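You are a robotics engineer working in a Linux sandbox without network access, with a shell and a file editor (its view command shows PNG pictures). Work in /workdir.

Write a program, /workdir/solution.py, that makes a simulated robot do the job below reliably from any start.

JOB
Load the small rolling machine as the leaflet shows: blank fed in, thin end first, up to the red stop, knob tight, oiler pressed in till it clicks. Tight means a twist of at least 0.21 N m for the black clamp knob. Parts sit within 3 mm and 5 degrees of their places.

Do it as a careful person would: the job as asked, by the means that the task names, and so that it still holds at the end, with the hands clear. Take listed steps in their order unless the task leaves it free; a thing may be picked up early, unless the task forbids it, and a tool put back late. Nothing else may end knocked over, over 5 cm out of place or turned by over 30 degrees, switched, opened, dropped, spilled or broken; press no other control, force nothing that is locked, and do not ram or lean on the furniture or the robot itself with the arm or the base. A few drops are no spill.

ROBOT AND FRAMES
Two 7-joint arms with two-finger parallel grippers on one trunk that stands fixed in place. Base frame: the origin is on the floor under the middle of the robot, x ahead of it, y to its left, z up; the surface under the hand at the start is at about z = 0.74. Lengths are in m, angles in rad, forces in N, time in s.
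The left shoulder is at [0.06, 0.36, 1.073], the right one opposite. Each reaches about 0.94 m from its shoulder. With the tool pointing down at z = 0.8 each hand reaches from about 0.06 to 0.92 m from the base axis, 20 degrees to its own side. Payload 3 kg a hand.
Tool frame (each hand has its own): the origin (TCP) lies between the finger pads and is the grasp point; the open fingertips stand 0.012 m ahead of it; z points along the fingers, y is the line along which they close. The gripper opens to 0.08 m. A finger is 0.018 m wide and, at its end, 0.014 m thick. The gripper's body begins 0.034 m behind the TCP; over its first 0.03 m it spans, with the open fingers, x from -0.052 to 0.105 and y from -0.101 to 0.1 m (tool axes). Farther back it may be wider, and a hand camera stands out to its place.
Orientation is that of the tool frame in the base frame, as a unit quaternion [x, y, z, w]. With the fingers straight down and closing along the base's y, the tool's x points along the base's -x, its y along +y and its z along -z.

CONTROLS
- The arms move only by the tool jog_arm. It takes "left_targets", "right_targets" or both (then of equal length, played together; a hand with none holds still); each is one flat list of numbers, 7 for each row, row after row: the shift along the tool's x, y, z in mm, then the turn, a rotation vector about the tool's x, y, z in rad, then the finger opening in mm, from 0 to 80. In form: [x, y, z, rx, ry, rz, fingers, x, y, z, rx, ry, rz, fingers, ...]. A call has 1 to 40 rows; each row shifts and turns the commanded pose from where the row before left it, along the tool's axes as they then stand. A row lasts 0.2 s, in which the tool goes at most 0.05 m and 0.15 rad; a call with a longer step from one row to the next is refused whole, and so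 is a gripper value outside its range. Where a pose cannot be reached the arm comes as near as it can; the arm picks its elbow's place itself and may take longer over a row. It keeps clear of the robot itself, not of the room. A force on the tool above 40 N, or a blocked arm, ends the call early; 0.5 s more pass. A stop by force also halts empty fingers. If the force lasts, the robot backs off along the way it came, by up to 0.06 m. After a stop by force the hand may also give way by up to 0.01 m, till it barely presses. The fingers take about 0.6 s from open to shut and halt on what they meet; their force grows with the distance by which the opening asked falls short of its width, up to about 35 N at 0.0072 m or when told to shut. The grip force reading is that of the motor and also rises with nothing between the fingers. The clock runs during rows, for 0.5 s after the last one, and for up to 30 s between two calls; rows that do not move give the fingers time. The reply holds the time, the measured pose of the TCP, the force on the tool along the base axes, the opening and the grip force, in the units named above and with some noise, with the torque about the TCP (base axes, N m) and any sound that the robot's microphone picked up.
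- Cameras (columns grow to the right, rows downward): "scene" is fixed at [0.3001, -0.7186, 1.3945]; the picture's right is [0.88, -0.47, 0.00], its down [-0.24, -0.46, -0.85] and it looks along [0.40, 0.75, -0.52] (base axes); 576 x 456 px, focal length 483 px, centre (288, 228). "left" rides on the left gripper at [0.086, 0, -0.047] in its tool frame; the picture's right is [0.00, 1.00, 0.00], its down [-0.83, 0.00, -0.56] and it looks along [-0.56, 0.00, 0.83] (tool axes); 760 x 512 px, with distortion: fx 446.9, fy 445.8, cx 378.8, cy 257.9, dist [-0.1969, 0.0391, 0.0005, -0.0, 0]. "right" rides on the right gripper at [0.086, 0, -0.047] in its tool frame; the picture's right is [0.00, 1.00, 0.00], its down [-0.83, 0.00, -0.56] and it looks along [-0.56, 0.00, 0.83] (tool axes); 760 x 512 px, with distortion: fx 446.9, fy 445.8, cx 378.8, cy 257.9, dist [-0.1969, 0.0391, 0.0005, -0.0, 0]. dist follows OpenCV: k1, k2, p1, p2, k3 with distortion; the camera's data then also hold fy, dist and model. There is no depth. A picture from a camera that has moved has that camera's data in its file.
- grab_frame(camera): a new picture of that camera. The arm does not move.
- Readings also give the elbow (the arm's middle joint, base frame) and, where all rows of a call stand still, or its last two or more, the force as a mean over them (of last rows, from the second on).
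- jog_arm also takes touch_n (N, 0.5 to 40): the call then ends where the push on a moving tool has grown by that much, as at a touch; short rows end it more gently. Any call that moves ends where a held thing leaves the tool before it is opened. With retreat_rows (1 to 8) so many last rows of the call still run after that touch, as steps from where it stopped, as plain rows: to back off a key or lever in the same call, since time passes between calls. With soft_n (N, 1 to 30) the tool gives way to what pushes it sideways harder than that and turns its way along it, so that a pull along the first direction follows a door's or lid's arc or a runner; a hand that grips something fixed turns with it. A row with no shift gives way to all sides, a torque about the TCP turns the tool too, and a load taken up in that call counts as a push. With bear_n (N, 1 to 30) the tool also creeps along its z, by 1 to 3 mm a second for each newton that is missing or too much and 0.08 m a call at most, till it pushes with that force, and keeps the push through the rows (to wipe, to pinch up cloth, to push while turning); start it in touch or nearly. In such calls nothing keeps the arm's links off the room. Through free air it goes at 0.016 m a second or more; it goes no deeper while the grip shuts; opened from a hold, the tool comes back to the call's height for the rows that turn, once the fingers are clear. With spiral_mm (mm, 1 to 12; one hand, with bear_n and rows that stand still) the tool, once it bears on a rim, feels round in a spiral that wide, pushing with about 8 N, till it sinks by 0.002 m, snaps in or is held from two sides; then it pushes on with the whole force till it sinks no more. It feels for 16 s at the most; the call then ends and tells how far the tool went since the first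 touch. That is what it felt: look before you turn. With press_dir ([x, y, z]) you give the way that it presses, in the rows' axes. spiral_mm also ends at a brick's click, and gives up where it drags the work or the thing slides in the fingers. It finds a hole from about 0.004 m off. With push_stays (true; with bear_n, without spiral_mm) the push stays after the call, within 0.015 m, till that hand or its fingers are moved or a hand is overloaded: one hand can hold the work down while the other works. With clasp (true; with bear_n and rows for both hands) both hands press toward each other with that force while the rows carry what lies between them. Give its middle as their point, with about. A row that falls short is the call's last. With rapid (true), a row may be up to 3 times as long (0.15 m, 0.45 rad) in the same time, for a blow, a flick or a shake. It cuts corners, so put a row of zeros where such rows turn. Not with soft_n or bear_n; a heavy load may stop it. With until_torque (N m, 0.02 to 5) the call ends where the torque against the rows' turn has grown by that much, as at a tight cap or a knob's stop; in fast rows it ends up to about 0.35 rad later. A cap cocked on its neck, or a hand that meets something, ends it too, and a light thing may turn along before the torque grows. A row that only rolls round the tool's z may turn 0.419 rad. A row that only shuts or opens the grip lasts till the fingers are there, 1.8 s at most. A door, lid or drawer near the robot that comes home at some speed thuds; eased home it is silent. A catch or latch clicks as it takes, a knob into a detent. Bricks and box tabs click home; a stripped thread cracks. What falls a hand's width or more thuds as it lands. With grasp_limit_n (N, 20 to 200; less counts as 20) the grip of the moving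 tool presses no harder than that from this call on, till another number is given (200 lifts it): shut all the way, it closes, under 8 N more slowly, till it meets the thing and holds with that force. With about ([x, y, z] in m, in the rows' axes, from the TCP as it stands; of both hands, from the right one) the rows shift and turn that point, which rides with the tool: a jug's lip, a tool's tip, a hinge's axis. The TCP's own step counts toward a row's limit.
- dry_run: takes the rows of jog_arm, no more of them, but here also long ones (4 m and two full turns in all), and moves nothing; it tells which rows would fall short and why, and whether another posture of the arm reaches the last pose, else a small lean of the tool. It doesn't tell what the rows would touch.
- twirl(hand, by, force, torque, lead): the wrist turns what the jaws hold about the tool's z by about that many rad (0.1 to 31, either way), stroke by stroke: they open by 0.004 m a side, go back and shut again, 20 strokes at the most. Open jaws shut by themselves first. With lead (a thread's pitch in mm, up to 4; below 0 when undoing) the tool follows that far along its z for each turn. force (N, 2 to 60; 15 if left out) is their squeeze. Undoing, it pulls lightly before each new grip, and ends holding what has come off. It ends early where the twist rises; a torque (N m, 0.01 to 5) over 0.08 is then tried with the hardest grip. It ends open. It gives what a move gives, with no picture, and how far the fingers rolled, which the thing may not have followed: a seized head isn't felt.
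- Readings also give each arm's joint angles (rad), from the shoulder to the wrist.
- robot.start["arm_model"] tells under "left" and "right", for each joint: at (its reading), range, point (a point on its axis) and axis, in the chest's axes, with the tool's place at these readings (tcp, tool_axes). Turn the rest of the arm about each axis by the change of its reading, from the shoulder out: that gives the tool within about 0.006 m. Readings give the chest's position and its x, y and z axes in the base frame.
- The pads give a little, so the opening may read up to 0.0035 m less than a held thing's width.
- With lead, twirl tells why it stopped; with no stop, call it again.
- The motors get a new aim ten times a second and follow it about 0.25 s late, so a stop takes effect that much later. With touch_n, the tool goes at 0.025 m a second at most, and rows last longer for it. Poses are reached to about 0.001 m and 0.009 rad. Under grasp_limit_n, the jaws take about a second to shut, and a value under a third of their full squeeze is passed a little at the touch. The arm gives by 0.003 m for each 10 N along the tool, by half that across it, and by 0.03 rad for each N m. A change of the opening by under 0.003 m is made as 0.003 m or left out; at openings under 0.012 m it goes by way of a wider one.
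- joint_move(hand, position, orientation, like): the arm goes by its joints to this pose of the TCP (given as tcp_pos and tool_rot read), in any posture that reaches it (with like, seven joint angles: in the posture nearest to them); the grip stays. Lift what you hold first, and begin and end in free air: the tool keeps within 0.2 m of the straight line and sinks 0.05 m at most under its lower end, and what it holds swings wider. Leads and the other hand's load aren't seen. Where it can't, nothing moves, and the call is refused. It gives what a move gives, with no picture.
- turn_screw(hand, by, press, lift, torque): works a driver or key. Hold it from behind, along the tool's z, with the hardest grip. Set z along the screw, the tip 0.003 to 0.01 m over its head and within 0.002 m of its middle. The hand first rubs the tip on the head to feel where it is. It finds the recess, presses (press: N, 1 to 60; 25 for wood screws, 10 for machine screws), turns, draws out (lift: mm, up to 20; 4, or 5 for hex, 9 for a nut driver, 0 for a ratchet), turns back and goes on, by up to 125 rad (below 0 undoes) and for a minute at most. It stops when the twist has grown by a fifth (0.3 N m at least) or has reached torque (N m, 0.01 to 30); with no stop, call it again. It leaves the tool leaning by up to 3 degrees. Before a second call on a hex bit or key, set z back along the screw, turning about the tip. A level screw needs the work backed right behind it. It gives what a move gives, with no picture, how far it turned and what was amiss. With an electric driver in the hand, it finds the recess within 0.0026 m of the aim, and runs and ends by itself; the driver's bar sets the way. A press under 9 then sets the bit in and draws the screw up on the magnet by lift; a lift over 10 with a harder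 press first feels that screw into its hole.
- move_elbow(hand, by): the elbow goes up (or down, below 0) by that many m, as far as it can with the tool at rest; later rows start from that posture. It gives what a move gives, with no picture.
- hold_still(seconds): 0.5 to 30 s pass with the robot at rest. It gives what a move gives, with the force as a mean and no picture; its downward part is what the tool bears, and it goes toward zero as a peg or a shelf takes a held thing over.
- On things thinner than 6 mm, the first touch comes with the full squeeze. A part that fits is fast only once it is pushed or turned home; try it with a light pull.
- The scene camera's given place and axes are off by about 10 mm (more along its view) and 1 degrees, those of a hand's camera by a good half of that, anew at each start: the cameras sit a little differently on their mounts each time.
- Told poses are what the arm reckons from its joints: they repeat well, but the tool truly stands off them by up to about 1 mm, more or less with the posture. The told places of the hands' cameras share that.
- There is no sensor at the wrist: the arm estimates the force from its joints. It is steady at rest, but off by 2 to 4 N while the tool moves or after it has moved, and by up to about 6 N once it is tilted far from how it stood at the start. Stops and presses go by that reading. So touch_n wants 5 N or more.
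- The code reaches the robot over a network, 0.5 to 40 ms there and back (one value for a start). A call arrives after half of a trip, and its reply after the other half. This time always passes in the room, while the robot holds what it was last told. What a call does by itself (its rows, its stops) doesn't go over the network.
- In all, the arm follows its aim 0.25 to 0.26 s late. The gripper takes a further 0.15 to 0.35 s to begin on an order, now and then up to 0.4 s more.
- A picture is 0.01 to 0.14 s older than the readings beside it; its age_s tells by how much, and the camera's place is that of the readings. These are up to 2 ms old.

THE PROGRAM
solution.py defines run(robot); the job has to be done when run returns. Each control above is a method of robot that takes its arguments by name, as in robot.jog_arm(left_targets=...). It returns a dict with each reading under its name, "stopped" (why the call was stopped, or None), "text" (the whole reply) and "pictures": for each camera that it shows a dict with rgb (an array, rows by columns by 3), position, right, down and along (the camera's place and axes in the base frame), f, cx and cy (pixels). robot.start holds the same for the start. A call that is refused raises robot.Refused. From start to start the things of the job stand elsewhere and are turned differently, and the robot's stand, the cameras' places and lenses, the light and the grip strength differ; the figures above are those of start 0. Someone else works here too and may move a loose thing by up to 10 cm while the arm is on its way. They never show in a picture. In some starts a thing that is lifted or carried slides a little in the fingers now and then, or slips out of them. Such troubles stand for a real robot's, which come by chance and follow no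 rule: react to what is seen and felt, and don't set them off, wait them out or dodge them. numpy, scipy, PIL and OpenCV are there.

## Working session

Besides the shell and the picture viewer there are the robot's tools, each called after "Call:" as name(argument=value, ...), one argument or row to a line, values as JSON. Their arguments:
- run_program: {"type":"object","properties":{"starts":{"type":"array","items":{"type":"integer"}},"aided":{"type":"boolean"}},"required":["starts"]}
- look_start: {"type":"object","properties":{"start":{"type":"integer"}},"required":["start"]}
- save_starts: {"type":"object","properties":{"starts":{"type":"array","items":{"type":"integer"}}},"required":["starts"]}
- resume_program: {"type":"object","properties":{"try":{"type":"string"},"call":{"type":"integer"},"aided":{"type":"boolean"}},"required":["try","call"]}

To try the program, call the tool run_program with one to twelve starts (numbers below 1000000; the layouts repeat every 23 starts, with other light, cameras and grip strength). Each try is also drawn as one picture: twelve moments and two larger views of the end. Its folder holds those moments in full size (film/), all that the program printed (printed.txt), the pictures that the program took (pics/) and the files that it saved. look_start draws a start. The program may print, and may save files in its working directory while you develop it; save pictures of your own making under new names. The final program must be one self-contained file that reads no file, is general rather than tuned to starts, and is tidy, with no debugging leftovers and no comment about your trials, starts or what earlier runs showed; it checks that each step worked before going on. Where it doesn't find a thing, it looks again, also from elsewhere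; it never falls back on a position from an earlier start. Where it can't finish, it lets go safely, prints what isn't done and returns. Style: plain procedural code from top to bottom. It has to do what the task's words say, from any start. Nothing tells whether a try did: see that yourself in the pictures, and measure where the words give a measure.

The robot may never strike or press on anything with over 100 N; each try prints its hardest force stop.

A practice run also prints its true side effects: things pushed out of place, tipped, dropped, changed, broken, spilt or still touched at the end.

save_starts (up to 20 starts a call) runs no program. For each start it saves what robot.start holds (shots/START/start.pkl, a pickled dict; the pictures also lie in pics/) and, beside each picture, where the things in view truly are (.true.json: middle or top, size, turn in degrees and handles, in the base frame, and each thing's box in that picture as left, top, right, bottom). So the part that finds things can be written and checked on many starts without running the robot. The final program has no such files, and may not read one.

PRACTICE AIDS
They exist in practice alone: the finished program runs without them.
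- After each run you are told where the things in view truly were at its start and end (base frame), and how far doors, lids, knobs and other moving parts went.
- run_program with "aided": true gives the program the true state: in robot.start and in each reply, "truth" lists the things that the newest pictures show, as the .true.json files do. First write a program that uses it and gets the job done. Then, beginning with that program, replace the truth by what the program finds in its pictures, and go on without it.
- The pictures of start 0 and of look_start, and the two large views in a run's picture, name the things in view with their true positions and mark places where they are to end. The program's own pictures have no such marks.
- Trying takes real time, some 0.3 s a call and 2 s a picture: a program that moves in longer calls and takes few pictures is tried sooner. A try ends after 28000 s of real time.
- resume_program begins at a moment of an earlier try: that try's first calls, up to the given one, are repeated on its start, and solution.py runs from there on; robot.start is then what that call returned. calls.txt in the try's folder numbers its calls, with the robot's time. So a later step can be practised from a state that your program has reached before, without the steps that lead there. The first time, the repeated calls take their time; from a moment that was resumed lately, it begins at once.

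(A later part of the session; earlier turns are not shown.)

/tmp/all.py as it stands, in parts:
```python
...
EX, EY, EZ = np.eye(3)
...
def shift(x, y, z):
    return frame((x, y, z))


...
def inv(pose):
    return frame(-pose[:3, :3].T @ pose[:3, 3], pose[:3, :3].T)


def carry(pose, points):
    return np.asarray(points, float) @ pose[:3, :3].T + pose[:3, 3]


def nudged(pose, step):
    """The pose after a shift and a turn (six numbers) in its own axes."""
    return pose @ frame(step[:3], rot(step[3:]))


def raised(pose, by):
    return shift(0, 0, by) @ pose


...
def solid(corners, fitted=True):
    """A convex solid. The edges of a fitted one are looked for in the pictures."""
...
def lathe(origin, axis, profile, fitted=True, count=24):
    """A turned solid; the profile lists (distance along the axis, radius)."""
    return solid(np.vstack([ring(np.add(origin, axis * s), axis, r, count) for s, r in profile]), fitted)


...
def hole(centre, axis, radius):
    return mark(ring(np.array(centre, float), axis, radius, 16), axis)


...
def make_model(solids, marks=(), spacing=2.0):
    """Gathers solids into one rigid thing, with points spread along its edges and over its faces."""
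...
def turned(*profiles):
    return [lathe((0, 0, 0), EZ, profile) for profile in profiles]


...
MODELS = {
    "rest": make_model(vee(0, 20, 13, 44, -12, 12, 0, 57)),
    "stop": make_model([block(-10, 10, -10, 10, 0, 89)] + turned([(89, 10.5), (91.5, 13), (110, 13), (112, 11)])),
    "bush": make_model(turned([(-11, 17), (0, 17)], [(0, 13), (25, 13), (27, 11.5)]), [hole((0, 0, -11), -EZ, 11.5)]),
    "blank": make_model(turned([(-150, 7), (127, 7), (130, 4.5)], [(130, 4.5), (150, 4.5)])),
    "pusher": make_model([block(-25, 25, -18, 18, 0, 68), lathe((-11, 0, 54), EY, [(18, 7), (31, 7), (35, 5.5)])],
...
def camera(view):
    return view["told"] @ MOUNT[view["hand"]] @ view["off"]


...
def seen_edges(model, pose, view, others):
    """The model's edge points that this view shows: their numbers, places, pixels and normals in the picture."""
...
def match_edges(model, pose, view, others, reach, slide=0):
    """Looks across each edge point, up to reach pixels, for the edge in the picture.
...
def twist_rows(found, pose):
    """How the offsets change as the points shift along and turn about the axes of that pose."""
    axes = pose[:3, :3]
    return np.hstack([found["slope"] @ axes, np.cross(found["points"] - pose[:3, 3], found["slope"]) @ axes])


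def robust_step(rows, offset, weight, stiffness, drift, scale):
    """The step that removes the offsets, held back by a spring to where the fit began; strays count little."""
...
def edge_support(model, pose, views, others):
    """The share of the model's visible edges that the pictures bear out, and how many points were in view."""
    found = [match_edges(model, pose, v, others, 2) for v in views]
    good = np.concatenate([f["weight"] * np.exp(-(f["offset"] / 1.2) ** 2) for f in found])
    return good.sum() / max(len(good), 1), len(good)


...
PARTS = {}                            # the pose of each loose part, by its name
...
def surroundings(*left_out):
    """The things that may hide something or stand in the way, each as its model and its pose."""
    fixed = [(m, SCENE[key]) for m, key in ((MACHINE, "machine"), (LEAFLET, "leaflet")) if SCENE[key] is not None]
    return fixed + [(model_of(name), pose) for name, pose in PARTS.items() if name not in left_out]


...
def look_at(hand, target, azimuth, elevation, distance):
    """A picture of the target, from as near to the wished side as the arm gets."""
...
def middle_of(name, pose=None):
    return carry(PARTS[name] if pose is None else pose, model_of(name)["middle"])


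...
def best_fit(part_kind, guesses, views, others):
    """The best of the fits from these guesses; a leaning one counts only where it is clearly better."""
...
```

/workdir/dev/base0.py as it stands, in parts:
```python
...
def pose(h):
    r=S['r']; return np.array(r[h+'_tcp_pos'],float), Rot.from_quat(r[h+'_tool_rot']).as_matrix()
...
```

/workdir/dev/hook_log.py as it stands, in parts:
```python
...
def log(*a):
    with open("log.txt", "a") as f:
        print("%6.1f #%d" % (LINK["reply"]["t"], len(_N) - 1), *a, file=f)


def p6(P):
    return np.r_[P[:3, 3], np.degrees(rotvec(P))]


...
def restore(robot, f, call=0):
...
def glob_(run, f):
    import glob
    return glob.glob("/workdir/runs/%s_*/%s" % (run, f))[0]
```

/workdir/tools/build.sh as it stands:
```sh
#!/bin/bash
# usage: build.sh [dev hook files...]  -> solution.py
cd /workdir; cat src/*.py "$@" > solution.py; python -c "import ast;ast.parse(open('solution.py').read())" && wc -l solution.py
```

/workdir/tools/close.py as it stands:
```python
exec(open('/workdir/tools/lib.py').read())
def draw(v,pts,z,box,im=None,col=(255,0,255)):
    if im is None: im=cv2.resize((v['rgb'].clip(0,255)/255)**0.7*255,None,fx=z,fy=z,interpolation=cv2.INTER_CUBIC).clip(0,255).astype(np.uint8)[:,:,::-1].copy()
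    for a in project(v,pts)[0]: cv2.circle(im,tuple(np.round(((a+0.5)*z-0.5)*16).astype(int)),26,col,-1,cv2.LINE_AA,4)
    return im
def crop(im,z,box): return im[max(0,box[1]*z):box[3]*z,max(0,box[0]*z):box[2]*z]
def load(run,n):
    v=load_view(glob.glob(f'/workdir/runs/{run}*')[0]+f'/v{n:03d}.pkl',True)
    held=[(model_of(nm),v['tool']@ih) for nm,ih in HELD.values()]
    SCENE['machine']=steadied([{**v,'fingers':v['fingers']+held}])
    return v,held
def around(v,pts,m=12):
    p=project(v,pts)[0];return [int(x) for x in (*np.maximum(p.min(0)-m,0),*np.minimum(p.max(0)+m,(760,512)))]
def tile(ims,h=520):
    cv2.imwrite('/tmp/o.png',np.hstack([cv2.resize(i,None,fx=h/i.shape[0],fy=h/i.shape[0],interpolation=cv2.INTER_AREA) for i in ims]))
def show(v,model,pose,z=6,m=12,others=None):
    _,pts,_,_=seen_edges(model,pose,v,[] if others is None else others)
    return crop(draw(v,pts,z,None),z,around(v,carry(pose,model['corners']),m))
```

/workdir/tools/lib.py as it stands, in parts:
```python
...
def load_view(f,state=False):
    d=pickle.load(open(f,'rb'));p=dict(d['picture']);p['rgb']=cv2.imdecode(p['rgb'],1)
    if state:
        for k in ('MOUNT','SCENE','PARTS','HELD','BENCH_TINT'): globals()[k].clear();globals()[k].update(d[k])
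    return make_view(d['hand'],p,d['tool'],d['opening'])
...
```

```bash
cd /workdir && tools/lg 017 "" 200
```

```text
 154.5 #82 ===== bush call 82
 154.5 #82 plan bush right direct 4.4 detour inf
 172.9 #85 again bush 0.69 [604.57 -145.49 757.05 57.03 -99.03 -84.58] [0.97 0.12]
 172.9 #85 review knob 0.45 [1.3 2.4]
 174.7 #87 again bush 0.72 [604.39 -145.49 757.52 57.01 -99.06 -84.6] [0.5 0.04]
 177.8 #90 down None [1.09 -0.1 -0.5 -0.04 0.3 0.13] [-1.3 -0.1 -0.9]
 179.6 #91 grip 33.2 34 38.4 [-1.4 0. -1.]
 185.1 #94 in hand bush 0.73 0.75 [-0.47 -0.4 0.36 0. -0. 0.01] [-0.7 -0.41 0.52 0. 0.13 0.]
 185.1 #94 machine [1.14 -0.82 0.93] [-0.01 -0.01 -0.03]
 185.1 #94 off [86.2 0.16]
 187.1 #96 in hand bush 0.64 0.68 [-0.2 -0.01 0.12 0. -0. -0.] [-0.07 -0.02 0.04 0. -1.44 -0.01]
 187.1 #96 machine [1.03 -0.82 0.8] [-0.01 -0. -0.1]
 187.1 #96 off [0.98 0.05]
 190.2 #98 peck [0 0 0] True in 4.2 [0.19 -13.75 -0.01 0.02 -0.07 -0.1] [-0.9 0.1 -0.5]
 192.8 #100 peck [-1 0 0] False in 10.3 [0.89 -7.65 0.19 0.02 -0.07 -0.1] [-0.8 -0.9 0.5]
 194.2 #101 left at [-0.27 -0.88 0.05 0.08 0.06 0.01] [2.2 -0.8 -2.]
 198.1 #104 ===== finish bush call 104
 207.3 #107 bush pushed None [1.18 -1.23 0.49] [-7.7 -15.8 4.9] None
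 210.5 #109 ===== blank call 109
 210.5 #109 plan blank right direct 5.3 detour inf
 217.0 #111 again blank 0.92 [685.26 -220.09 765.59 0.17 -127.2 -127.2] [0.32 0.]
 217.0 #111 review oiler 0.40 [0.8 0.2]
 217.0 #111 review knob 0.46 [0.3 1.3]
 218.8 #113 again blank 0.00 [685.26 -220.09 765.59 0.17 -127.2 -127.2] [0. 0.]
 218.8 #113 TROUBLE the blank is no longer where it was
 218.8 #113 ===== blank call 113
 232.4 #120 review pusher 0.82 [0.2 0.]
 232.4 #120 review oiler 0.46 [0.1 0.3]
 232.4 #120 review knob 0.60 [0.3 1.5]
 232.4 #120 find blank 0.81 603 [684.08 -220.93 767.81 0.17 -127.21 -127.2]
 232.4 #120 plan blank right direct 5.3 detour inf
 245.8 #122 again blank 0.93 [685.33 -224.09 767.78 0.12 -127.23 -127.22] [3.4 0.05]
 245.8 #122 review knob 0.47 [0.7 1.4]
 247.6 #124 again blank 0.92 [685.57 -225.07 767.3 0.14 -127.22 -127.21] [1.12 0.02]
 250.8 #127 down None [-0.39 -0.63 -0.13 0.18 0.1 0.03] [0.2 -1.1 -0.4]
 252.1 #128 grip 13.6 14 39.4 [-3.3 -1.5 0.6]
 256.5 #131 in hand blank 0.80 0.81 [0.08 -0.28 0.49 -0.01 -0.01 -0.14] [0.05 -0.28 0.46 -0.01 -0.06 -0.15]
 256.5 #131 machine [0.36 -0.82 0.99] [-0.01 0. -0.07]
 256.5 #131 off [63.35 0.16]
 258.3 #133 in hand blank 0.95 0.95 [-0.02 -0. -0.1 -0. -0. -0.02] [-0.02 0. -0.14 -0. -0.04 -0.02]
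 258.3 #133 machine [0.47 -0.95 0.93] [-0. 0.03 -0.06]
 258.3 #133 off [0.34 0.16]
 261.1 #134 left at [0.55 0.54 0.45 -0.2 0.01 -0.05] [1. -1.9 -2.]
 265.1 #137 ===== finish blank call 137
 280.2 #140 blank pushed None [0.92 -3.83 0.69] [-0.3 -1.4 -0.1] None
 283.0 #143 blank home [0.71 0.51 0.63] [-1. -1.3 1.5] None
 286.1 #146 ===== pusher call 146
 286.1 #146 plan pusher right direct 4.1 detour inf
 290.9 #148 again pusher 0.82 [619.58 -398.8 740.38 0.01 0.04 110.77] [0.69 0.03]
 290.9 #148 review oiler 0.51 [0.4 0.2]
 290.9 #148 review knob 0.54 [0.5 0.4]
 292.4 #150 again pusher 0.76 [619.74 -398.65 740.53 0.03 0.03 110.75] [0.27 0.03]
 295.5 #153 down None [-0.92 0.1 -0.37 0.1 0.1 0.23] [0. 0.6 -1.1]
 296.9 #154 grip 36.0 36 38.9 [0. 0.4 -0.9]
 303.6 #157 in hand pusher 0.66 0.69 [-1.02 0.29 -0.18 0.03 -0.01 -0.03] [-0.99 0.31 -0.44 0.05 -0.51 -0.06]
 303.6 #157 machine [0.54 -0.08 0.12] [0.01 -0. 0.04]
 303.6 #157 off [43.92 0.26]
 305.4 #159 in hand pusher 0.66 0.70 [-0.09 -0.07 -0. 0. -0.01 -0.05] [-0.04 -0.05 -0.25 0.03 -0.53 -0.07]
 305.4 #159 machine [0.63 -0.05 0.14] [0.01 -0. 0.05]
 305.4 #159 off [0.81 0.27]
 308.2 #161 peck [0 0 0] False in 10.2 [0.55 -0.37 65.81 0.07 -0.13 0.1] [-0.2 -1.1 -3.5]
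 313.8 #164 peck [0. 0. 0.] False in 5.3 [0.25 0.13 0.71 0.07 -0.13 0.1] [-0.3 -0.2 -2.8]
 314.7 #165 home False short 0.6 [-3. -0.7 3.3] None
 314.7 #166 in hand pusher 0.73 0.73 [0.14 0.11 -0.13 0.02 0. -0.01] [0.13 0.11 -0.12 0.02 0.03 -0.01]
 314.7 #166 left at [0.21 0.21 0.74 -0.06 -0.13 0.11] [-3. -0.7 3.3]
 318.8 #169 ===== finish pusher call 169
 318.8 #169 ===== knob call 169
 318.8 #169 plan knob right direct 2.6 detour inf
 323.7 #171 again knob 0.45 [574.29 -246.19 741.16 -0.01 0. 8.81] [0.46 1.47]
 325.4 #173 again knob 0.34 [574.12 -246.35 741.65 -0. -0. 8.04] [0.54 0.77]
 328.5 #176 down None [-0.22 0.65 0.15 0.03 -0.25 -0.2] [0.1 -0.1 0.2]
 329.8 #177 grip 32.2 30.0 38.5 [1.5 -0.3 0.]
 334.6 #180 in hand knob 0.36 0.41 [0.96 -0.23 -0.11 0.01 -0. -0.21] [2.66 -0.13 -1.52 0.01 -0.73 -0.16]
 334.6 #180 slid knob 0.42 [3.23 -0.19 -1.99 0. -0.75 -0.22]
 334.6 #180 machine [0.3 -1.03 0.78] [-0. 0.01 -0.02]
 334.6 #180 off [43.27 0.18]
 337.4 #182 in hand knob 0.34 0.45 [0.33 0.05 -0.65 0.01 -0. -0.06] [2.18 -0.01 -2.15 0.01 -0.93 -0.18]
 337.4 #182 machine [0.26 -0.97 0.96] [-0.01 0.02 -0.02]
 337.4 #182 off [3.13 1.12]
 339.0 #184 in hand knob 0.46 0.46 [0.16 -0.15 0.06 -0. 0. -0.22] [0.18 -0.18 0.07 0. 0.19 -0.16]
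 339.0 #184 machine [0.26 -0.97 0.96] [-0.01 0.02 -0.02]
 339.0 #184 off [0.98 0.21]
 339.0 #184 ===== knob ready call 184
```

```bash
cd /workdir && grep "view" runs/017*/log.txt | tail -7; cat > /tmp/a.py <<'E'
exec(open('/workdir/tools/close.py').read())
ims=[]
N=int(sys.argv[1])
for n in (N-4,N-3):
    v,held=load('017',n)
    p=best_fit('knob',[PARTS['knob']],[v],surroundings('knob'))['pose']
    ims.append(show(v,MODELS['knob'],p,z=8))
for n in (N-2,N):
    v,held=load('017',n)
    ims.append(show(v,*held[0],z=5,m=25))
tile(ims,520)
E
python3 /tmp/a.py $(ls runs/017*/v*.pkl | tail -1 | sed 's/.*v0*//; s/.pkl//')
```

```text
 305.4 #159    [view 18 right]
 314.7 #166    [view 19 right]
 323.7 #171    [view 20 right]
 325.4 #173    [view 21 right]
 334.6 #180    [view 22 right]
 337.4 #182    [view 23 right]
 339.0 #184    [view 24 right]
```

View /tmp/o.png

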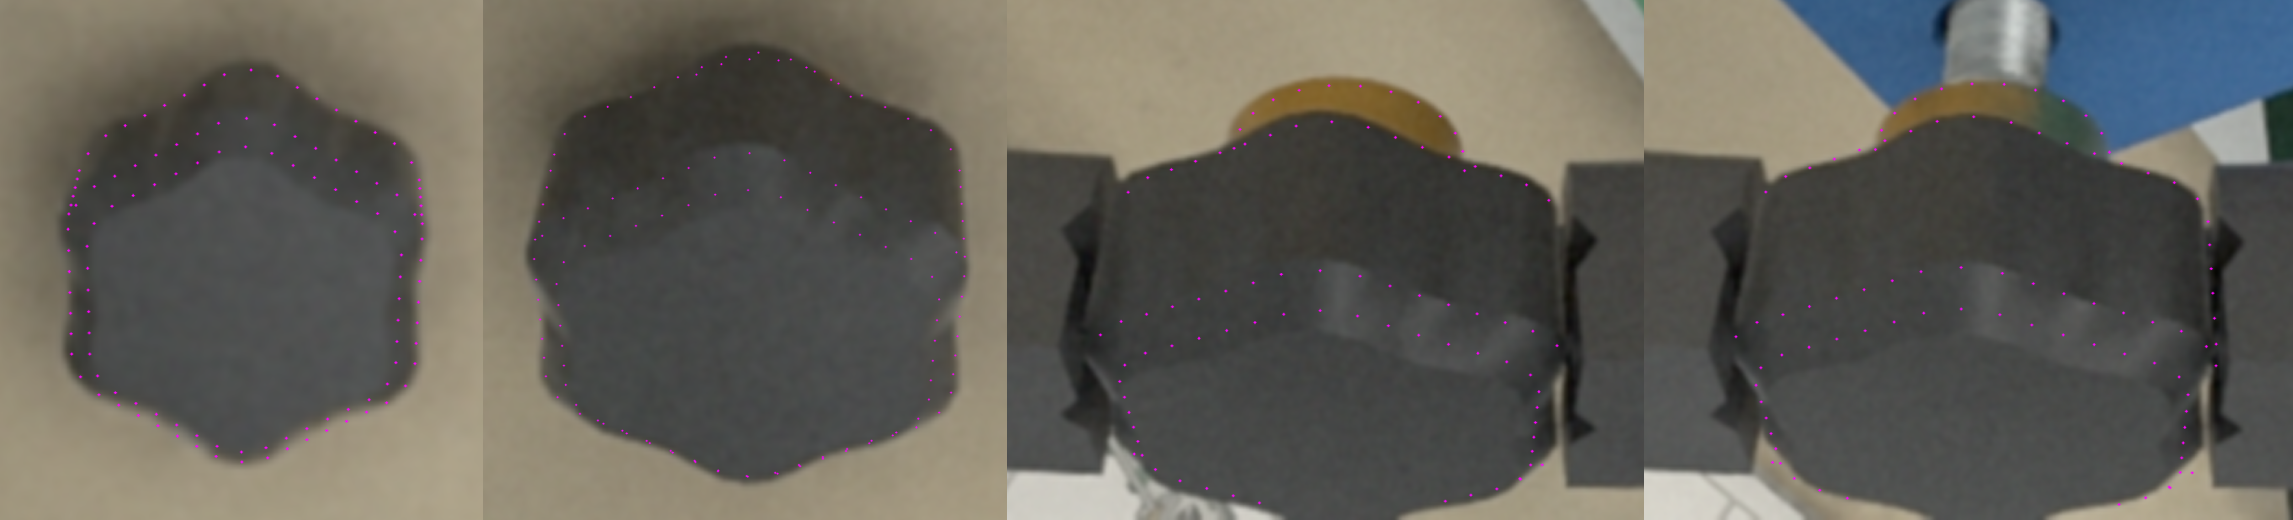

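```bash
cd /workdir && cat > dev/hook_b.py <<'E'


def run(robot):
    global TRAVEL_Z
    restore(robot, glob_("015", "s022.pkl"), 22)
    TRAVEL_Z = 45
    for name in ("stop", "rear rest", "front rest", "bush", "knob", "oiler", "pusher", "guard", "blank"):
        pts = [middle_of(name)] if name != "blank" else [carry(PARTS[name], (0, 0, 135)), carry(PARTS[name], (0, 0, -140))]
        for p in pts:
            hand = "left" if p[1] > 50 else "right"
            d = {"guard": 260, "stop": 190, "pusher": 170}.get(name, 150)
            for az, el in ((0, 75), (0, 38), (70, 42), (-70, 42), (-140, 55), (140, 55))[:4 if name in ("blank", "rear rest") else 6]:
                try:
                    v = look_at(hand, p, az, el, d) or look_at(hand, p, az, el, d + 60)
                    log("shot", name, v[0]["n"] if v else None)
                except Trouble as t:
                    log(t)
E
tools/build.sh dev/hook_log.py dev/hook_b.py
```

```text
1834 solution.py
```

Call:
resume_program(
  try="runs/015_start6",
  call=22,
)

```text
start 6: the program ran to its end; ended at 284 s after 109 calls; force stops 0; side effects: none; picture: runs/018_start6/film.png
truly, at the start (base frame, m): green vee rest middle [0.573, -0.009, 0.769], turned 11.0 degrees; green vee rest middle [0.534, 0.13, 0.769], turned -75.0 degrees; red depth stop middle [0.571, 0.181, 0.796], turned -93.0 degrees; bronze guide bush middle [0.597, -0.141, 0.756], turned -30.0 degrees; short steel blank middle [0.685, -0.22, 0.766], turned -90.0 degrees; blue pusher block middle [0.611, -0.401, 0.774], turned 21.0 degrees; clear die guard middle [0.775, -0.489, 0.803], turned -51.0 degrees; black clamp knob middle [0.574, -0.246, 0.752], turned 99.0 degrees; brass drip oiler middle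 [0.576, -0.314, 0.752], turned 73.0 degrees
truly, at the end (base frame, m): green vee rest middle [0.573, -0.009, 0.769], turned 11.0 degrees; green vee rest middle [0.534, 0.13, 0.769], turned -75.0 degrees; red depth stop middle [0.571, 0.181, 0.796], turned -93.0 degrees; bronze guide bush middle [0.597, -0.141, 0.756], turned -30.0 degrees; short steel blank middle [0.685, -0.22, 0.766], turned -90.0 degrees; blue pusher block middle [0.611, -0.401, 0.774], turned 21.0 degrees; clear die guard middle [0.775, -0.489, 0.803], turned -51.0 degrees; black clamp knob middle [0.574, -0.246, 0.752], turned 99.0 degrees; brass drip oiler middle [0.576, -0.314, 0.752], turned 73.0 degrees; leaflet middle [1.072, -0.199, 0.873], turned -97.0 degrees
```

```bash
cd /workdir && tools/lg 018 "" 100 | awk '{$1="";$2="";printf "%s;", $0}'
```

```text
  shot stop 0;  shot stop 1;  shot stop 2;  shot stop 3;  shot stop 4;  shot stop 5;  shot rear rest 6;  shot rear rest 7;  shot rear rest 8;  shot rear rest 9;  shot front rest 10;  shot front rest 11;  shot front rest 12;  shot front rest 13;  shot front rest 14;  shot front rest 15;  shot bush 16;  shot bush 17;  shot bush 18;  shot bush 19;  shot bush 20;  shot bush 21;  shot knob 22;  shot knob 23;  shot knob 24;  shot knob 25;  shot knob 26;  shot knob 27;  shot oiler 28;  shot oiler 29;  shot oiler 30;  shot oiler 31;  shot oiler 32;  shot oiler 33;  shot pusher 34;  shot pusher 35;  shot pusher 36;  shot pusher 37;  shot pusher 38;  shot pusher 39;  shot guard 40;  shot guard 41;  shot guard 42;  shot guard 43;  shot guard 44;  shot guard 45;  shot blank 46;  shot blank 47;  shot blank 48;  shot blank 49;  shot blank 50;  shot blank 51;  shot blank 52;  shot blank 53;
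```

```bash
cd /workdir && cat > tools/shape.py <<'E'
exec(open('/workdir/tools/close.py').read())
SHOTS={'stop':range(0,6),'rear rest':range(6,10),'front rest':range(10,16),'bush':range(16,22),'knob':range(22,28),'oiler':range(28,34),'pusher':range(34,40),'guard':range(40,46),'blank':range(46,54)}
def shots(name):
    return [load_view(f'/workdir/runs/018_start6/v{n:03d}.pkl',True) for n in SHOTS[name]]
def sheet(name,vs,model,pose,h=430,cols=3,box=None):
    ims=[]
    for v in vs:
        _,pts,_,_=seen_edges(model,pose,v,[])
        b=around(v,carry(pose,model['corners'] if box is None else box),10)
        z=max(2,int(h/max(b[3]-b[1],b[2]-b[0])+1))
        im=crop(draw(v,pts,z,None),z,b);f=h/max(im.shape[:2]);im=cv2.resize(im,None,fx=f,fy=f,interpolation=cv2.INTER_AREA)
        o=np.zeros((h+1,h+1,3),np.uint8);o[:im.shape[0],:im.shape[1]]=im;ims.append(o)
    while len(ims)%cols: ims.append(ims[0]*0)
    return np.vstack([np.hstack(ims[i:i+cols]) for i in range(0,len(ims),cols)])
def shape_fit(name,build,params,vs,pose,sd=1.0,iters=5,flat=True):
    from scipy.spatial import cKDTree
    keys=list(params);p=np.array([params[k] for k in keys],float);p0=p.copy();n=len(p)
    others=surroundings(name)
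    for it in range(iters):
        m=build(**dict(zip(keys,p)))
        D=[]
        for k in range(n):
            q=p.copy();q[k]+=0.02;m2=build(**dict(zip(keys,q)))
            d=m2['at'][cKDTree(np.c_[m2['at'],np.abs(m2['way'])]).query(np.c_[m['at'],np.abs(m['way'])])[1]]-m['at']
            d-=m['way']*(d*m['way']).sum(1,keepdims=True);d[np.linalg.norm(d,axis=1)>0.06]=0
            D.append(d/0.02@pose[:3,:3].T)
        rows,off,wt=[],[],[]
        reach=5 if it<2 else 3
        for i,v in enumerate(vs):
            f=match_edges(m,pose,v,others,reach,6 if it==0 else 0)
            r=np.zeros((len(f['offset']),n+6+3*len(vs)))
            for k in range(n): r[:,k]=(f['slope']*D[k][f['index']]).sum(1)
            r[:,n:n+6]=twist_rows(f,pose)
            r[:,n+6+3*i:n+9+3*i]=-f['slope']@camera(v)[:3,:3]
            rows.append(r);off.append(f['offset']);wt.append(f['weight']*0.3)
        spread=np.r_[np.full(n,sd),2,2,2,.02,.02,.05,np.full(3*len(vs),0.25)]
        drift=np.r_[p-p0,np.zeros(6),np.concatenate([v['off'][:3,3] for v in vs])]
        A,o,w=np.vstack(rows),np.concatenate(off),np.concatenate(wt)
        s=robust_step(A,o,w,spread**-2.,drift,0.5+reach/4)
        p+=s[:n];pose=nudged(pose,s[n:n+6])
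        for i,v in enumerate(vs): v['off']=v['off']@shift(*s[n+6+3*i:n+9+3*i])
    C=np.sqrt(np.diag(np.linalg.inv((A.T*w)@A+np.diag(spread**-2.))))
    m=build(**dict(zip(keys,p)))
    print(name,' '.join('%s=%.2f(%.2f)'%(k,a,b) for k,a,b in zip(keys,p,C)),'| res %.2f'%np.median(np.abs(o[w>0.1])),'support %.2f'%edge_support(m,pose,vs,others)[0],p6(pose),'offs %.2f'%np.std([v['off'][:3,3] for v in vs]))
    return m,pose
E
cat > /tmp/a.py <<'E'
exec(open('/workdir/tools/shape.py').read())
out=[]
def stop(w,c,h1,z1,r1,z2,r,z3,r3):
    return make_model([solid([(a*s,b*s,z) for a in(-1,1) for b in(-1,1) for s,z in((w-c,0),(w,c),(w,h1))])]+turned([(z1,r1),(z2,r),(z3,r),(112,r3)]))
vs=shots('stop');m,p=shape_fit('stop',stop,dict(w=10,c=1,h1=88,z1=88,r1=11,z2=90.5,r=13,z3=110,r3=11),vs,PARTS['stop'])
out.append(sheet('stop',vs,m,p,h=380,cols=6))
def lobes(levels):
    a=np.radians(np.array([-30,-15,-7.5,0,7.5,15,30]))
    return [solid([((r0+amp*np.cos(6*t))*np.cos(t+k+f),(r0+amp*np.cos(6*t))*np.sin(t+k+f),z) for z,r0,amp in levels for t in a for f in(0,np.pi)]) for k in np.radians([0,60,120])]
def knob(rh,z1,r,amp,z2,z3,r3):
    return make_model(turned([(0,rh),(z1,rh)])+lobes([(z1,r,amp),(z2,r,amp),(z3,r3,amp*r3/r)]))
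vs=shots('knob');m,p=shape_fit('knob',knob,dict(rh=8.7,z1=10.5,r=15.4,amp=1.1,z2=21.5,z3=24,r3=13.3),vs,raised(PARTS['knob'],-1),iters=7)
out.append(sheet('knob',vs,m,p,h=380,cols=6))
vs=shots('oiler');p=best_fit('oiler',[PARTS['oiler']],vs,[])['pose']
out.append(sheet('oiler',vs,MODELS['oiler'],p,h=380,cols=6))
cv2.imwrite('/tmp/o.png',np.vstack(out))
E
python3 /tmp/a.py
```

```text
stop w=9.79(0.03) c=2.32(0.29) h1=87.98(0.18) z1=89.20(0.59) r1=10.08(0.67) z2=91.91(0.16) r=12.99(0.04) z3=109.85(0.13) r3=11.10(0.08) | res 0.27 support 0.79 [569.94 181.3  740.32   0.38   0.24  87.16] offs 0.28
knob rh=8.43(0.29) z1=10.26(0.40) r=15.84(0.04) amp=1.22(0.04) z2=21.13(0.40) z3=24.36(0.39) r3=13.10(0.05) | res 0.25 support 0.60 [ 574.71 -245.88  739.67    0.24    0.22    8.81] offs 0.14
```

View /tmp/o.png

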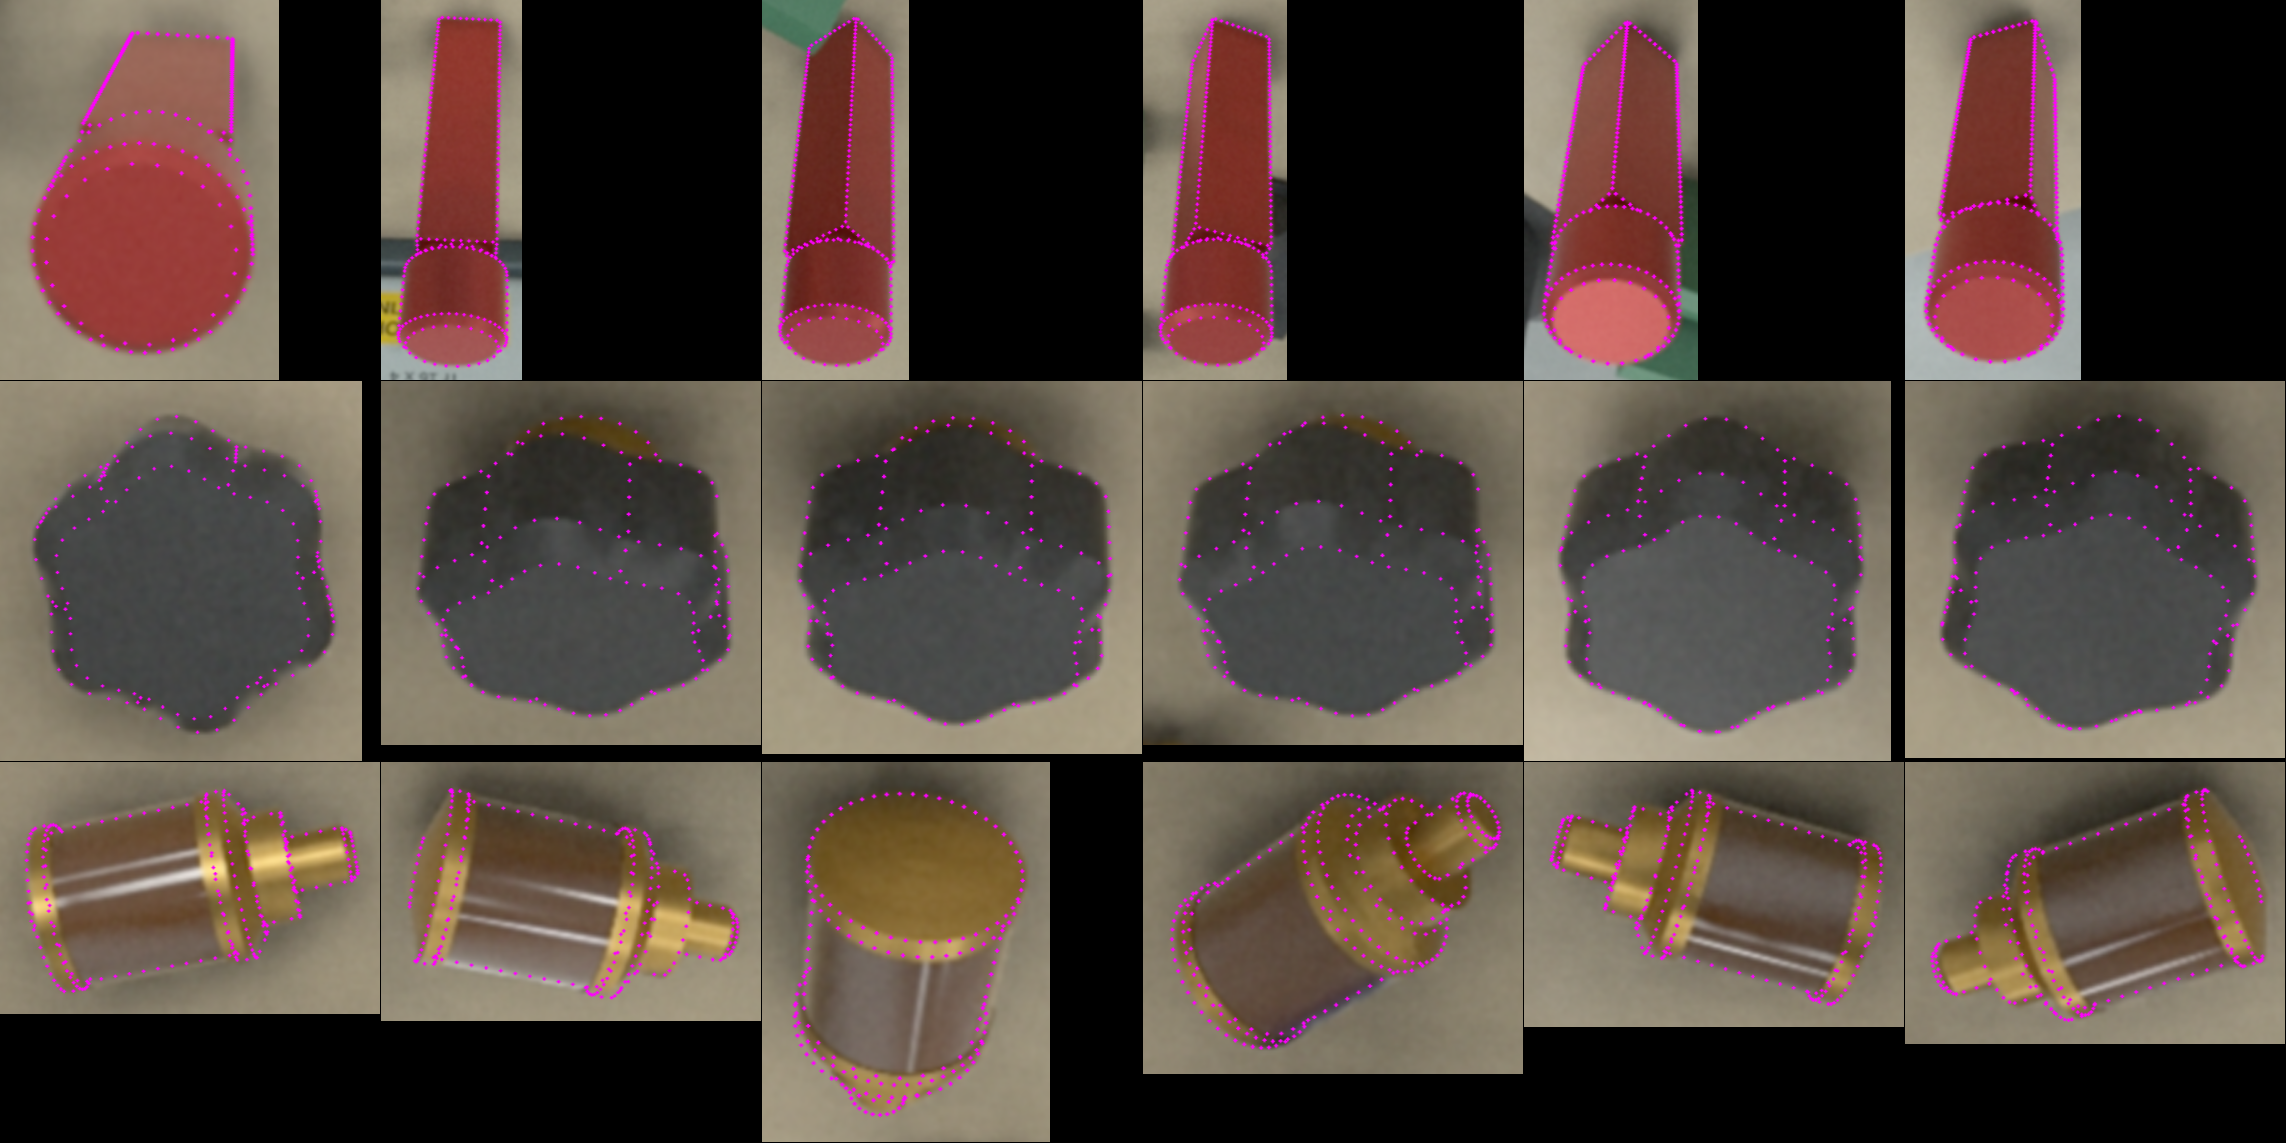

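```bash
cd /workdir && cat > /tmp/a.py <<'E'
exec(open('/workdir/tools/shape.py').read())
out=[]
def oiler(rs,z1,rc,z2,rb,z3,z4,rg,z5,z6,r,r6):
    return make_model(turned([(0,rs-0.8),(0.8,rs),(z1,rs)],[(z1,rc),(z2,rc)],[(z2,rb),(z3,r),(z4,r)],[(z4,rg),(z5,rg)],[(z5,r6),(z6,r6),(46,4)]))
vs=shots('oiler');p=best_fit('oiler',[PARTS['oiler']],vs,[])['pose']
m,p=shape_fit('oiler',oiler,dict(rs=3.8,z1=9,rc=7.5,z2=14,rb=9,z3=16.5,z4=20,rg=11.2,z5=41,z6=43.5,r=12,r6=12),vs,p,iters=7)
out.append(sheet('oiler',vs,m,p,h=380,cols=6))
def rest(h,n,ap,w,c):
    return make_model([solid([(s*x,b*y,z) for b in(-1,1) for x,y,z in((0,w-c,0),(h-c,w-c,0),(0,w,c),(h,w,c),(h,w,57),(n,w,57),(0,w,ap))]) for s in(-1,1)])
for nm in ('rear rest','front rest'):
    vs=shots(nm);m,p=shape_fit(nm,rest,dict(h=20,n=13,ap=44,w=12,c=1.5),vs,PARTS[nm])
out.append(sheet(nm,vs,m,p,h=380,cols=6))
def pusher(a,b,c,h,px,pz,pr,y2,y3,r3,hx,hr):
    return make_model([solid([(s*(a-k),t*(b-k),z) for s in(-1,1) for t in(-1,1) for k,z in((c,0),(0,c),(0,h))]),lathe((px,0,pz),EY,[(b,pr),(y2,pr),(y3,r3)])],[hole((hx,0,h),EZ,hr)])
vs=shots('pusher');m,p=shape_fit('pusher',pusher,dict(a=25,b=18,c=1.5,h=68,px=-11,pz=54,pr=7,y2=31,y3=35,r3=5.5,hx=12,hr=4.6),vs,PARTS['pusher'])
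out.append(sheet(nm,vs,m,p,h=380,cols=6))
def bush(f,r,z1,r1,z2,r2,rc):
    return make_model(turned([(-f,r),(0,r)],[(0,r1),(z1,r1),(z2,r2)]),[hole((0,0,-f),-EZ,rc)])
vs=shots('bush');m,p=shape_fit('bush',bush,dict(f=11,r=17,z1=25,r1=13,z2=27,r2=11.5,rc=11.5),vs,PARTS['bush'])
out.append(sheet(nm,vs,m,p,h=380,cols=6))
cv2.imwrite('/tmp/o.png',np.vstack(out))
E
python3 /tmp/a.py
```

```text
oiler rs=3.71(0.08) z1=9.11(0.10) rc=7.97(0.09) z2=14.23(0.10) rb=7.97(0.22) z3=17.12(0.10) z4=20.20(0.08) rg=11.85(0.05) z5=40.30(0.09) z6=43.40(0.10) r=12.00(0.06) r6=11.99(0.06) | res 0.32 support 0.67 [ 583.63 -292.45  751.79   88.93  -14.69  -12.51] offs 0.13
rear rest h=19.97(0.06) n=13.30(0.09) ap=44.07(0.16) w=11.87(0.04) c=1.61(0.24) | res 0.27 support 0.78 [533.05 128.91 739.89   0.11   0.24  14.86] offs 0.22
front rest h=20.03(0.04) n=13.40(0.06) ap=43.74(0.14) w=11.96(0.04) c=1.02(0.17) | res 0.19 support 0.81 [573.47  -8.76 740.3    0.1    0.08 101.56] offs 0.19
pusher a=25.14(0.04) b=18.08(0.04) c=1.34(0.57) h=68.10(0.56) px=-11.00(0.09) pz=54.06(0.56) pr=7.02(0.07) y2=31.12(0.43) y3=34.75(0.10) r3=5.07(0.11) hx=12.06(0.12) hr=4.81(0.08) | res 0.11 support 0.88 [ 619.72 -398.16  739.79    0.02    0.07  110.77] offs 0.20
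bush f=12.00(0.09) r=16.85(0.05) z1=24.76(0.10) r1=13.01(0.05) z2=26.25(0.12) r2=11.43(0.14) rc=11.45(0.12) | res 0.39 support 0.71 [ 604.14 -144.93  756.62   56.37  -98.54  -84.79] offs 0.12
```

View /tmp/o.png

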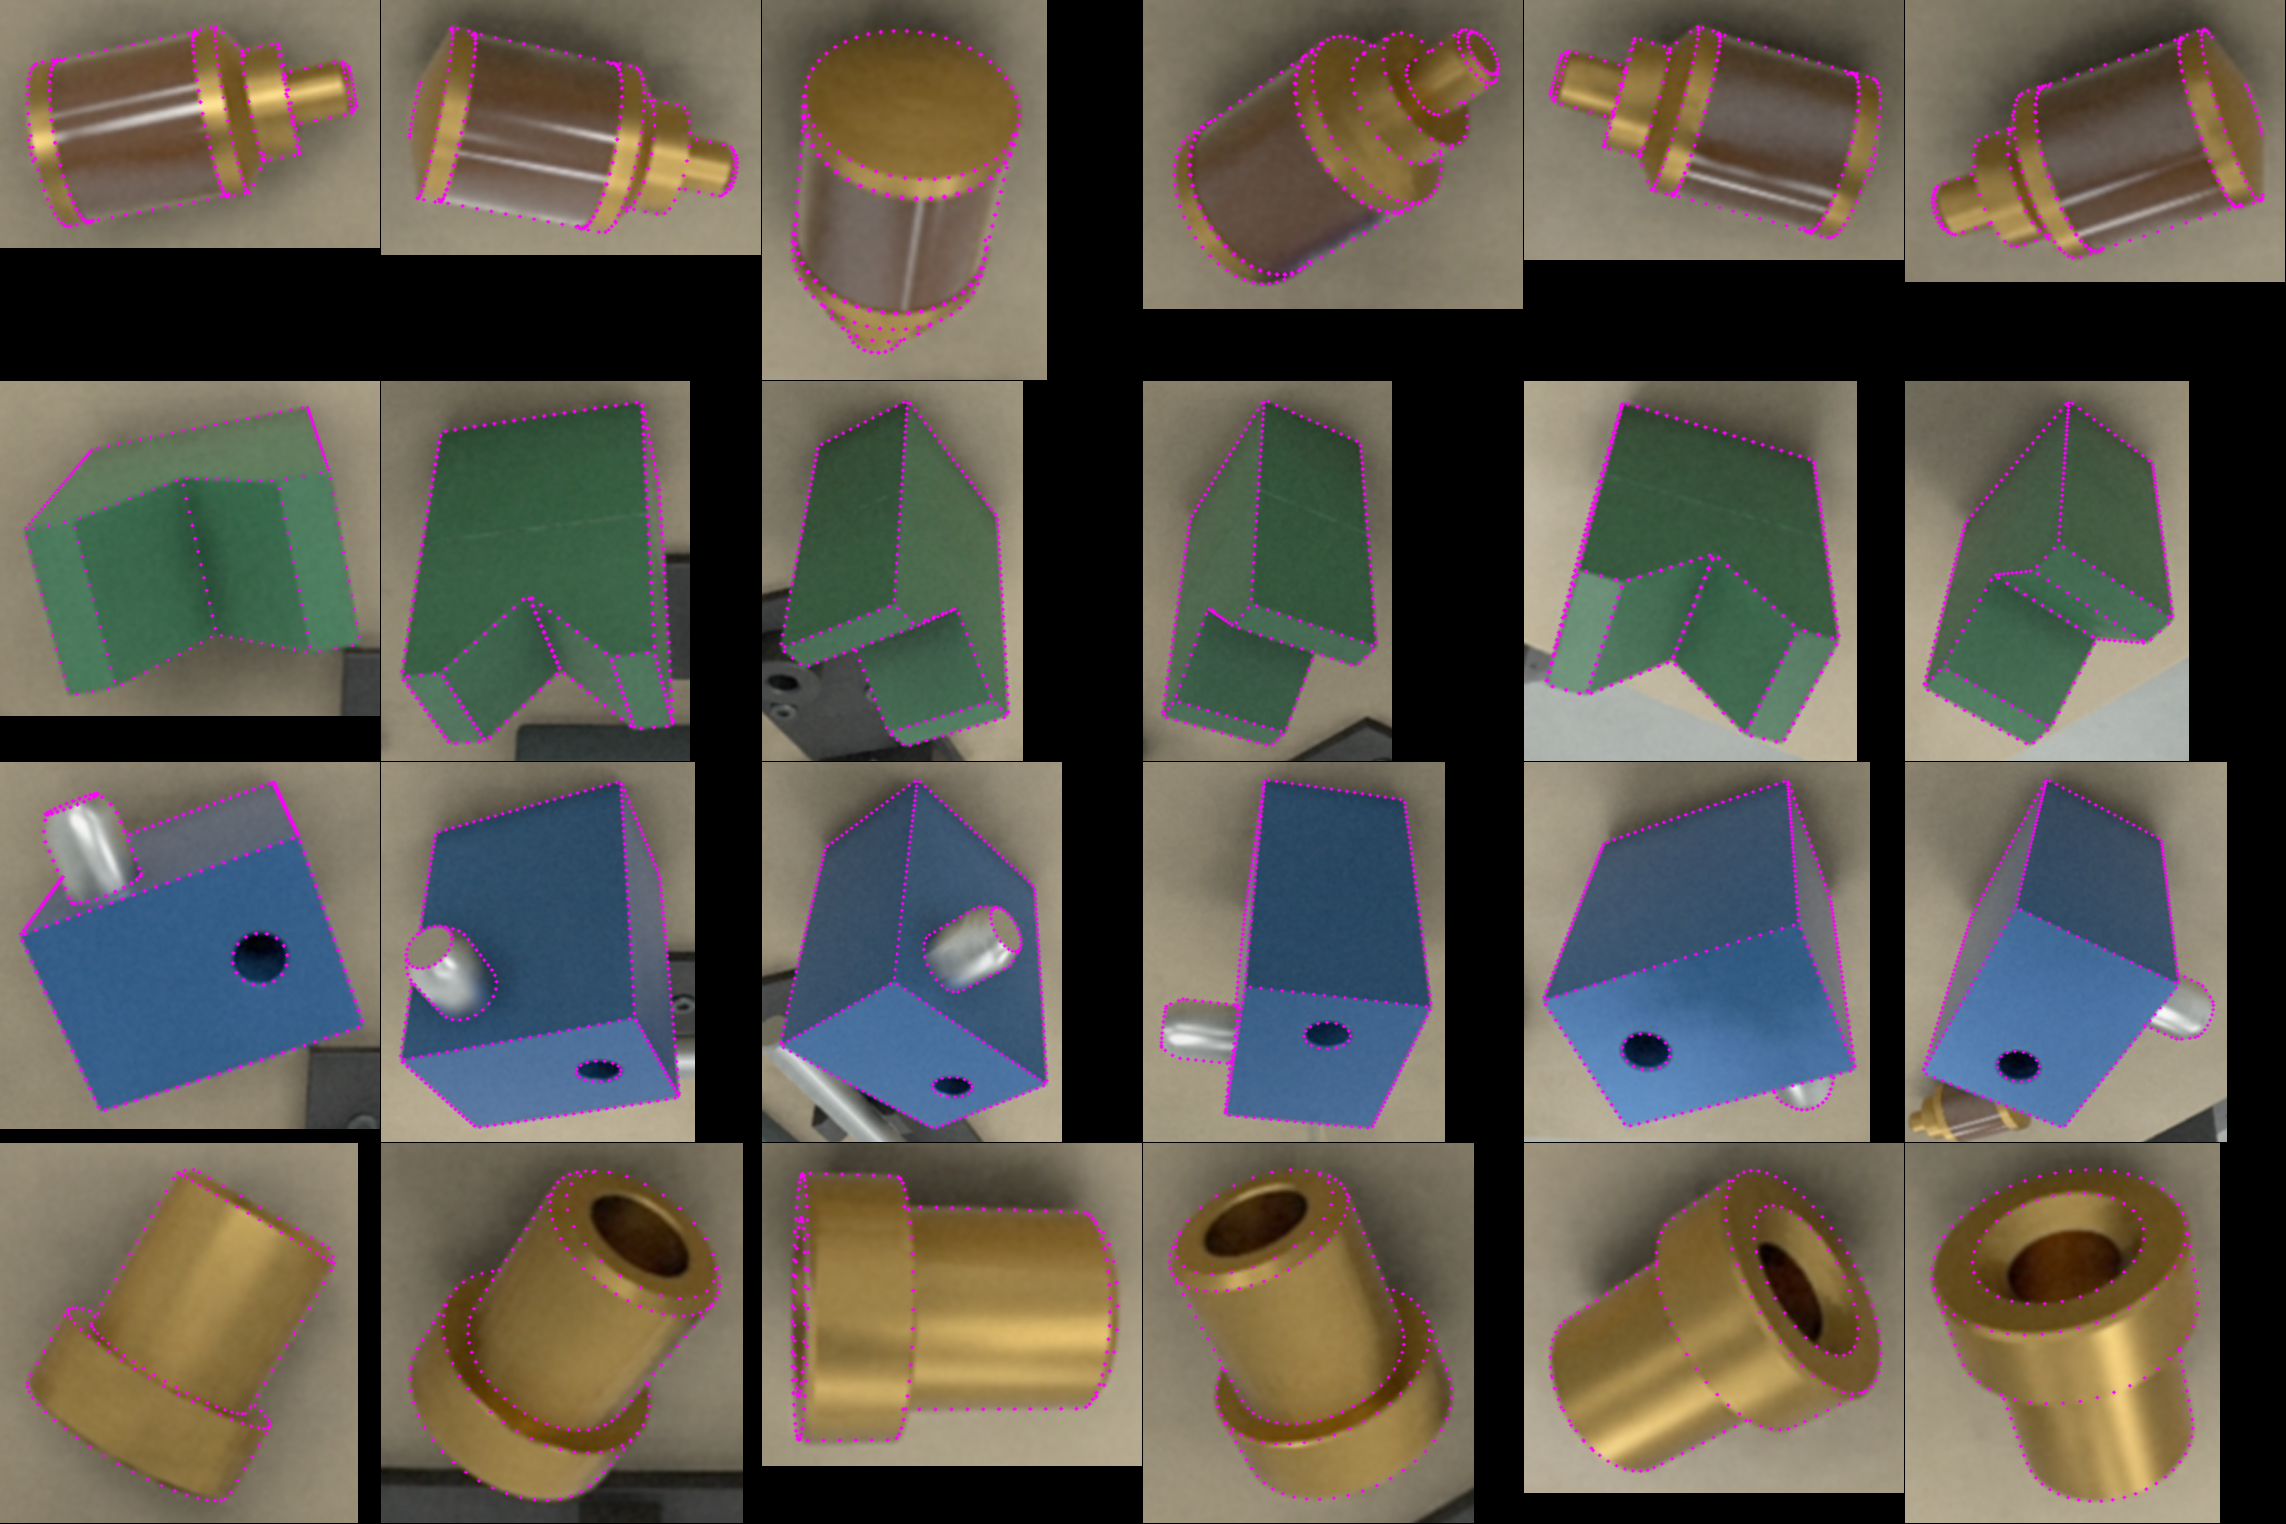

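```bash
cd /workdir && cat > /tmp/a.py <<'E'
exec(open('/workdir/tools/shape.py').read())
vs=shots('guard');p=best_fit('guard',[PARTS['guard']],vs,[])['pose']
cv2.imwrite('/tmp/o.png',sheet('guard',vs,MODELS['guard'],p,h=740,cols=3))
def blank(r,c,z1,z2,r2,c2):
    return make_model(turned([(-150,r-c),(-150+c,r),(z1,r),(z2,r2)],[(z2,r2),(150-c2,r2),(150,r2-c2)]))
vs=shots('blank');m,p=shape_fit('blank',blank,dict(r=7,c=1,z1=127,z2=130,r2=4.5,c2=1),vs,PARTS['blank'])
a=sheet('b',vs[:4],m,p,h=300,cols=4,box=np.array([(x,y,z) for x in(-7,7) for y in(-7,7) for z in(115,150)]))
b=sheet('b',vs[4:],m,p,h=300,cols=4,box=np.array([(x,y,z) for x in(-7,7) for y in(-7,7) for z in(-130,-150)]))
cv2.imwrite('/tmp/o2.png',np.vstack([a,b]))
E
python3 /tmp/a.py
```

```text
blank r=7.05(0.02) c=0.97(0.12) z1=126.15(0.18) z2=129.97(0.14) r2=4.38(0.06) c2=0.91(0.13) | res 0.18 support 0.79 [ 685.7  -219.71  765.95   -1.89  126.56  126.5 ] offs 0.20
```

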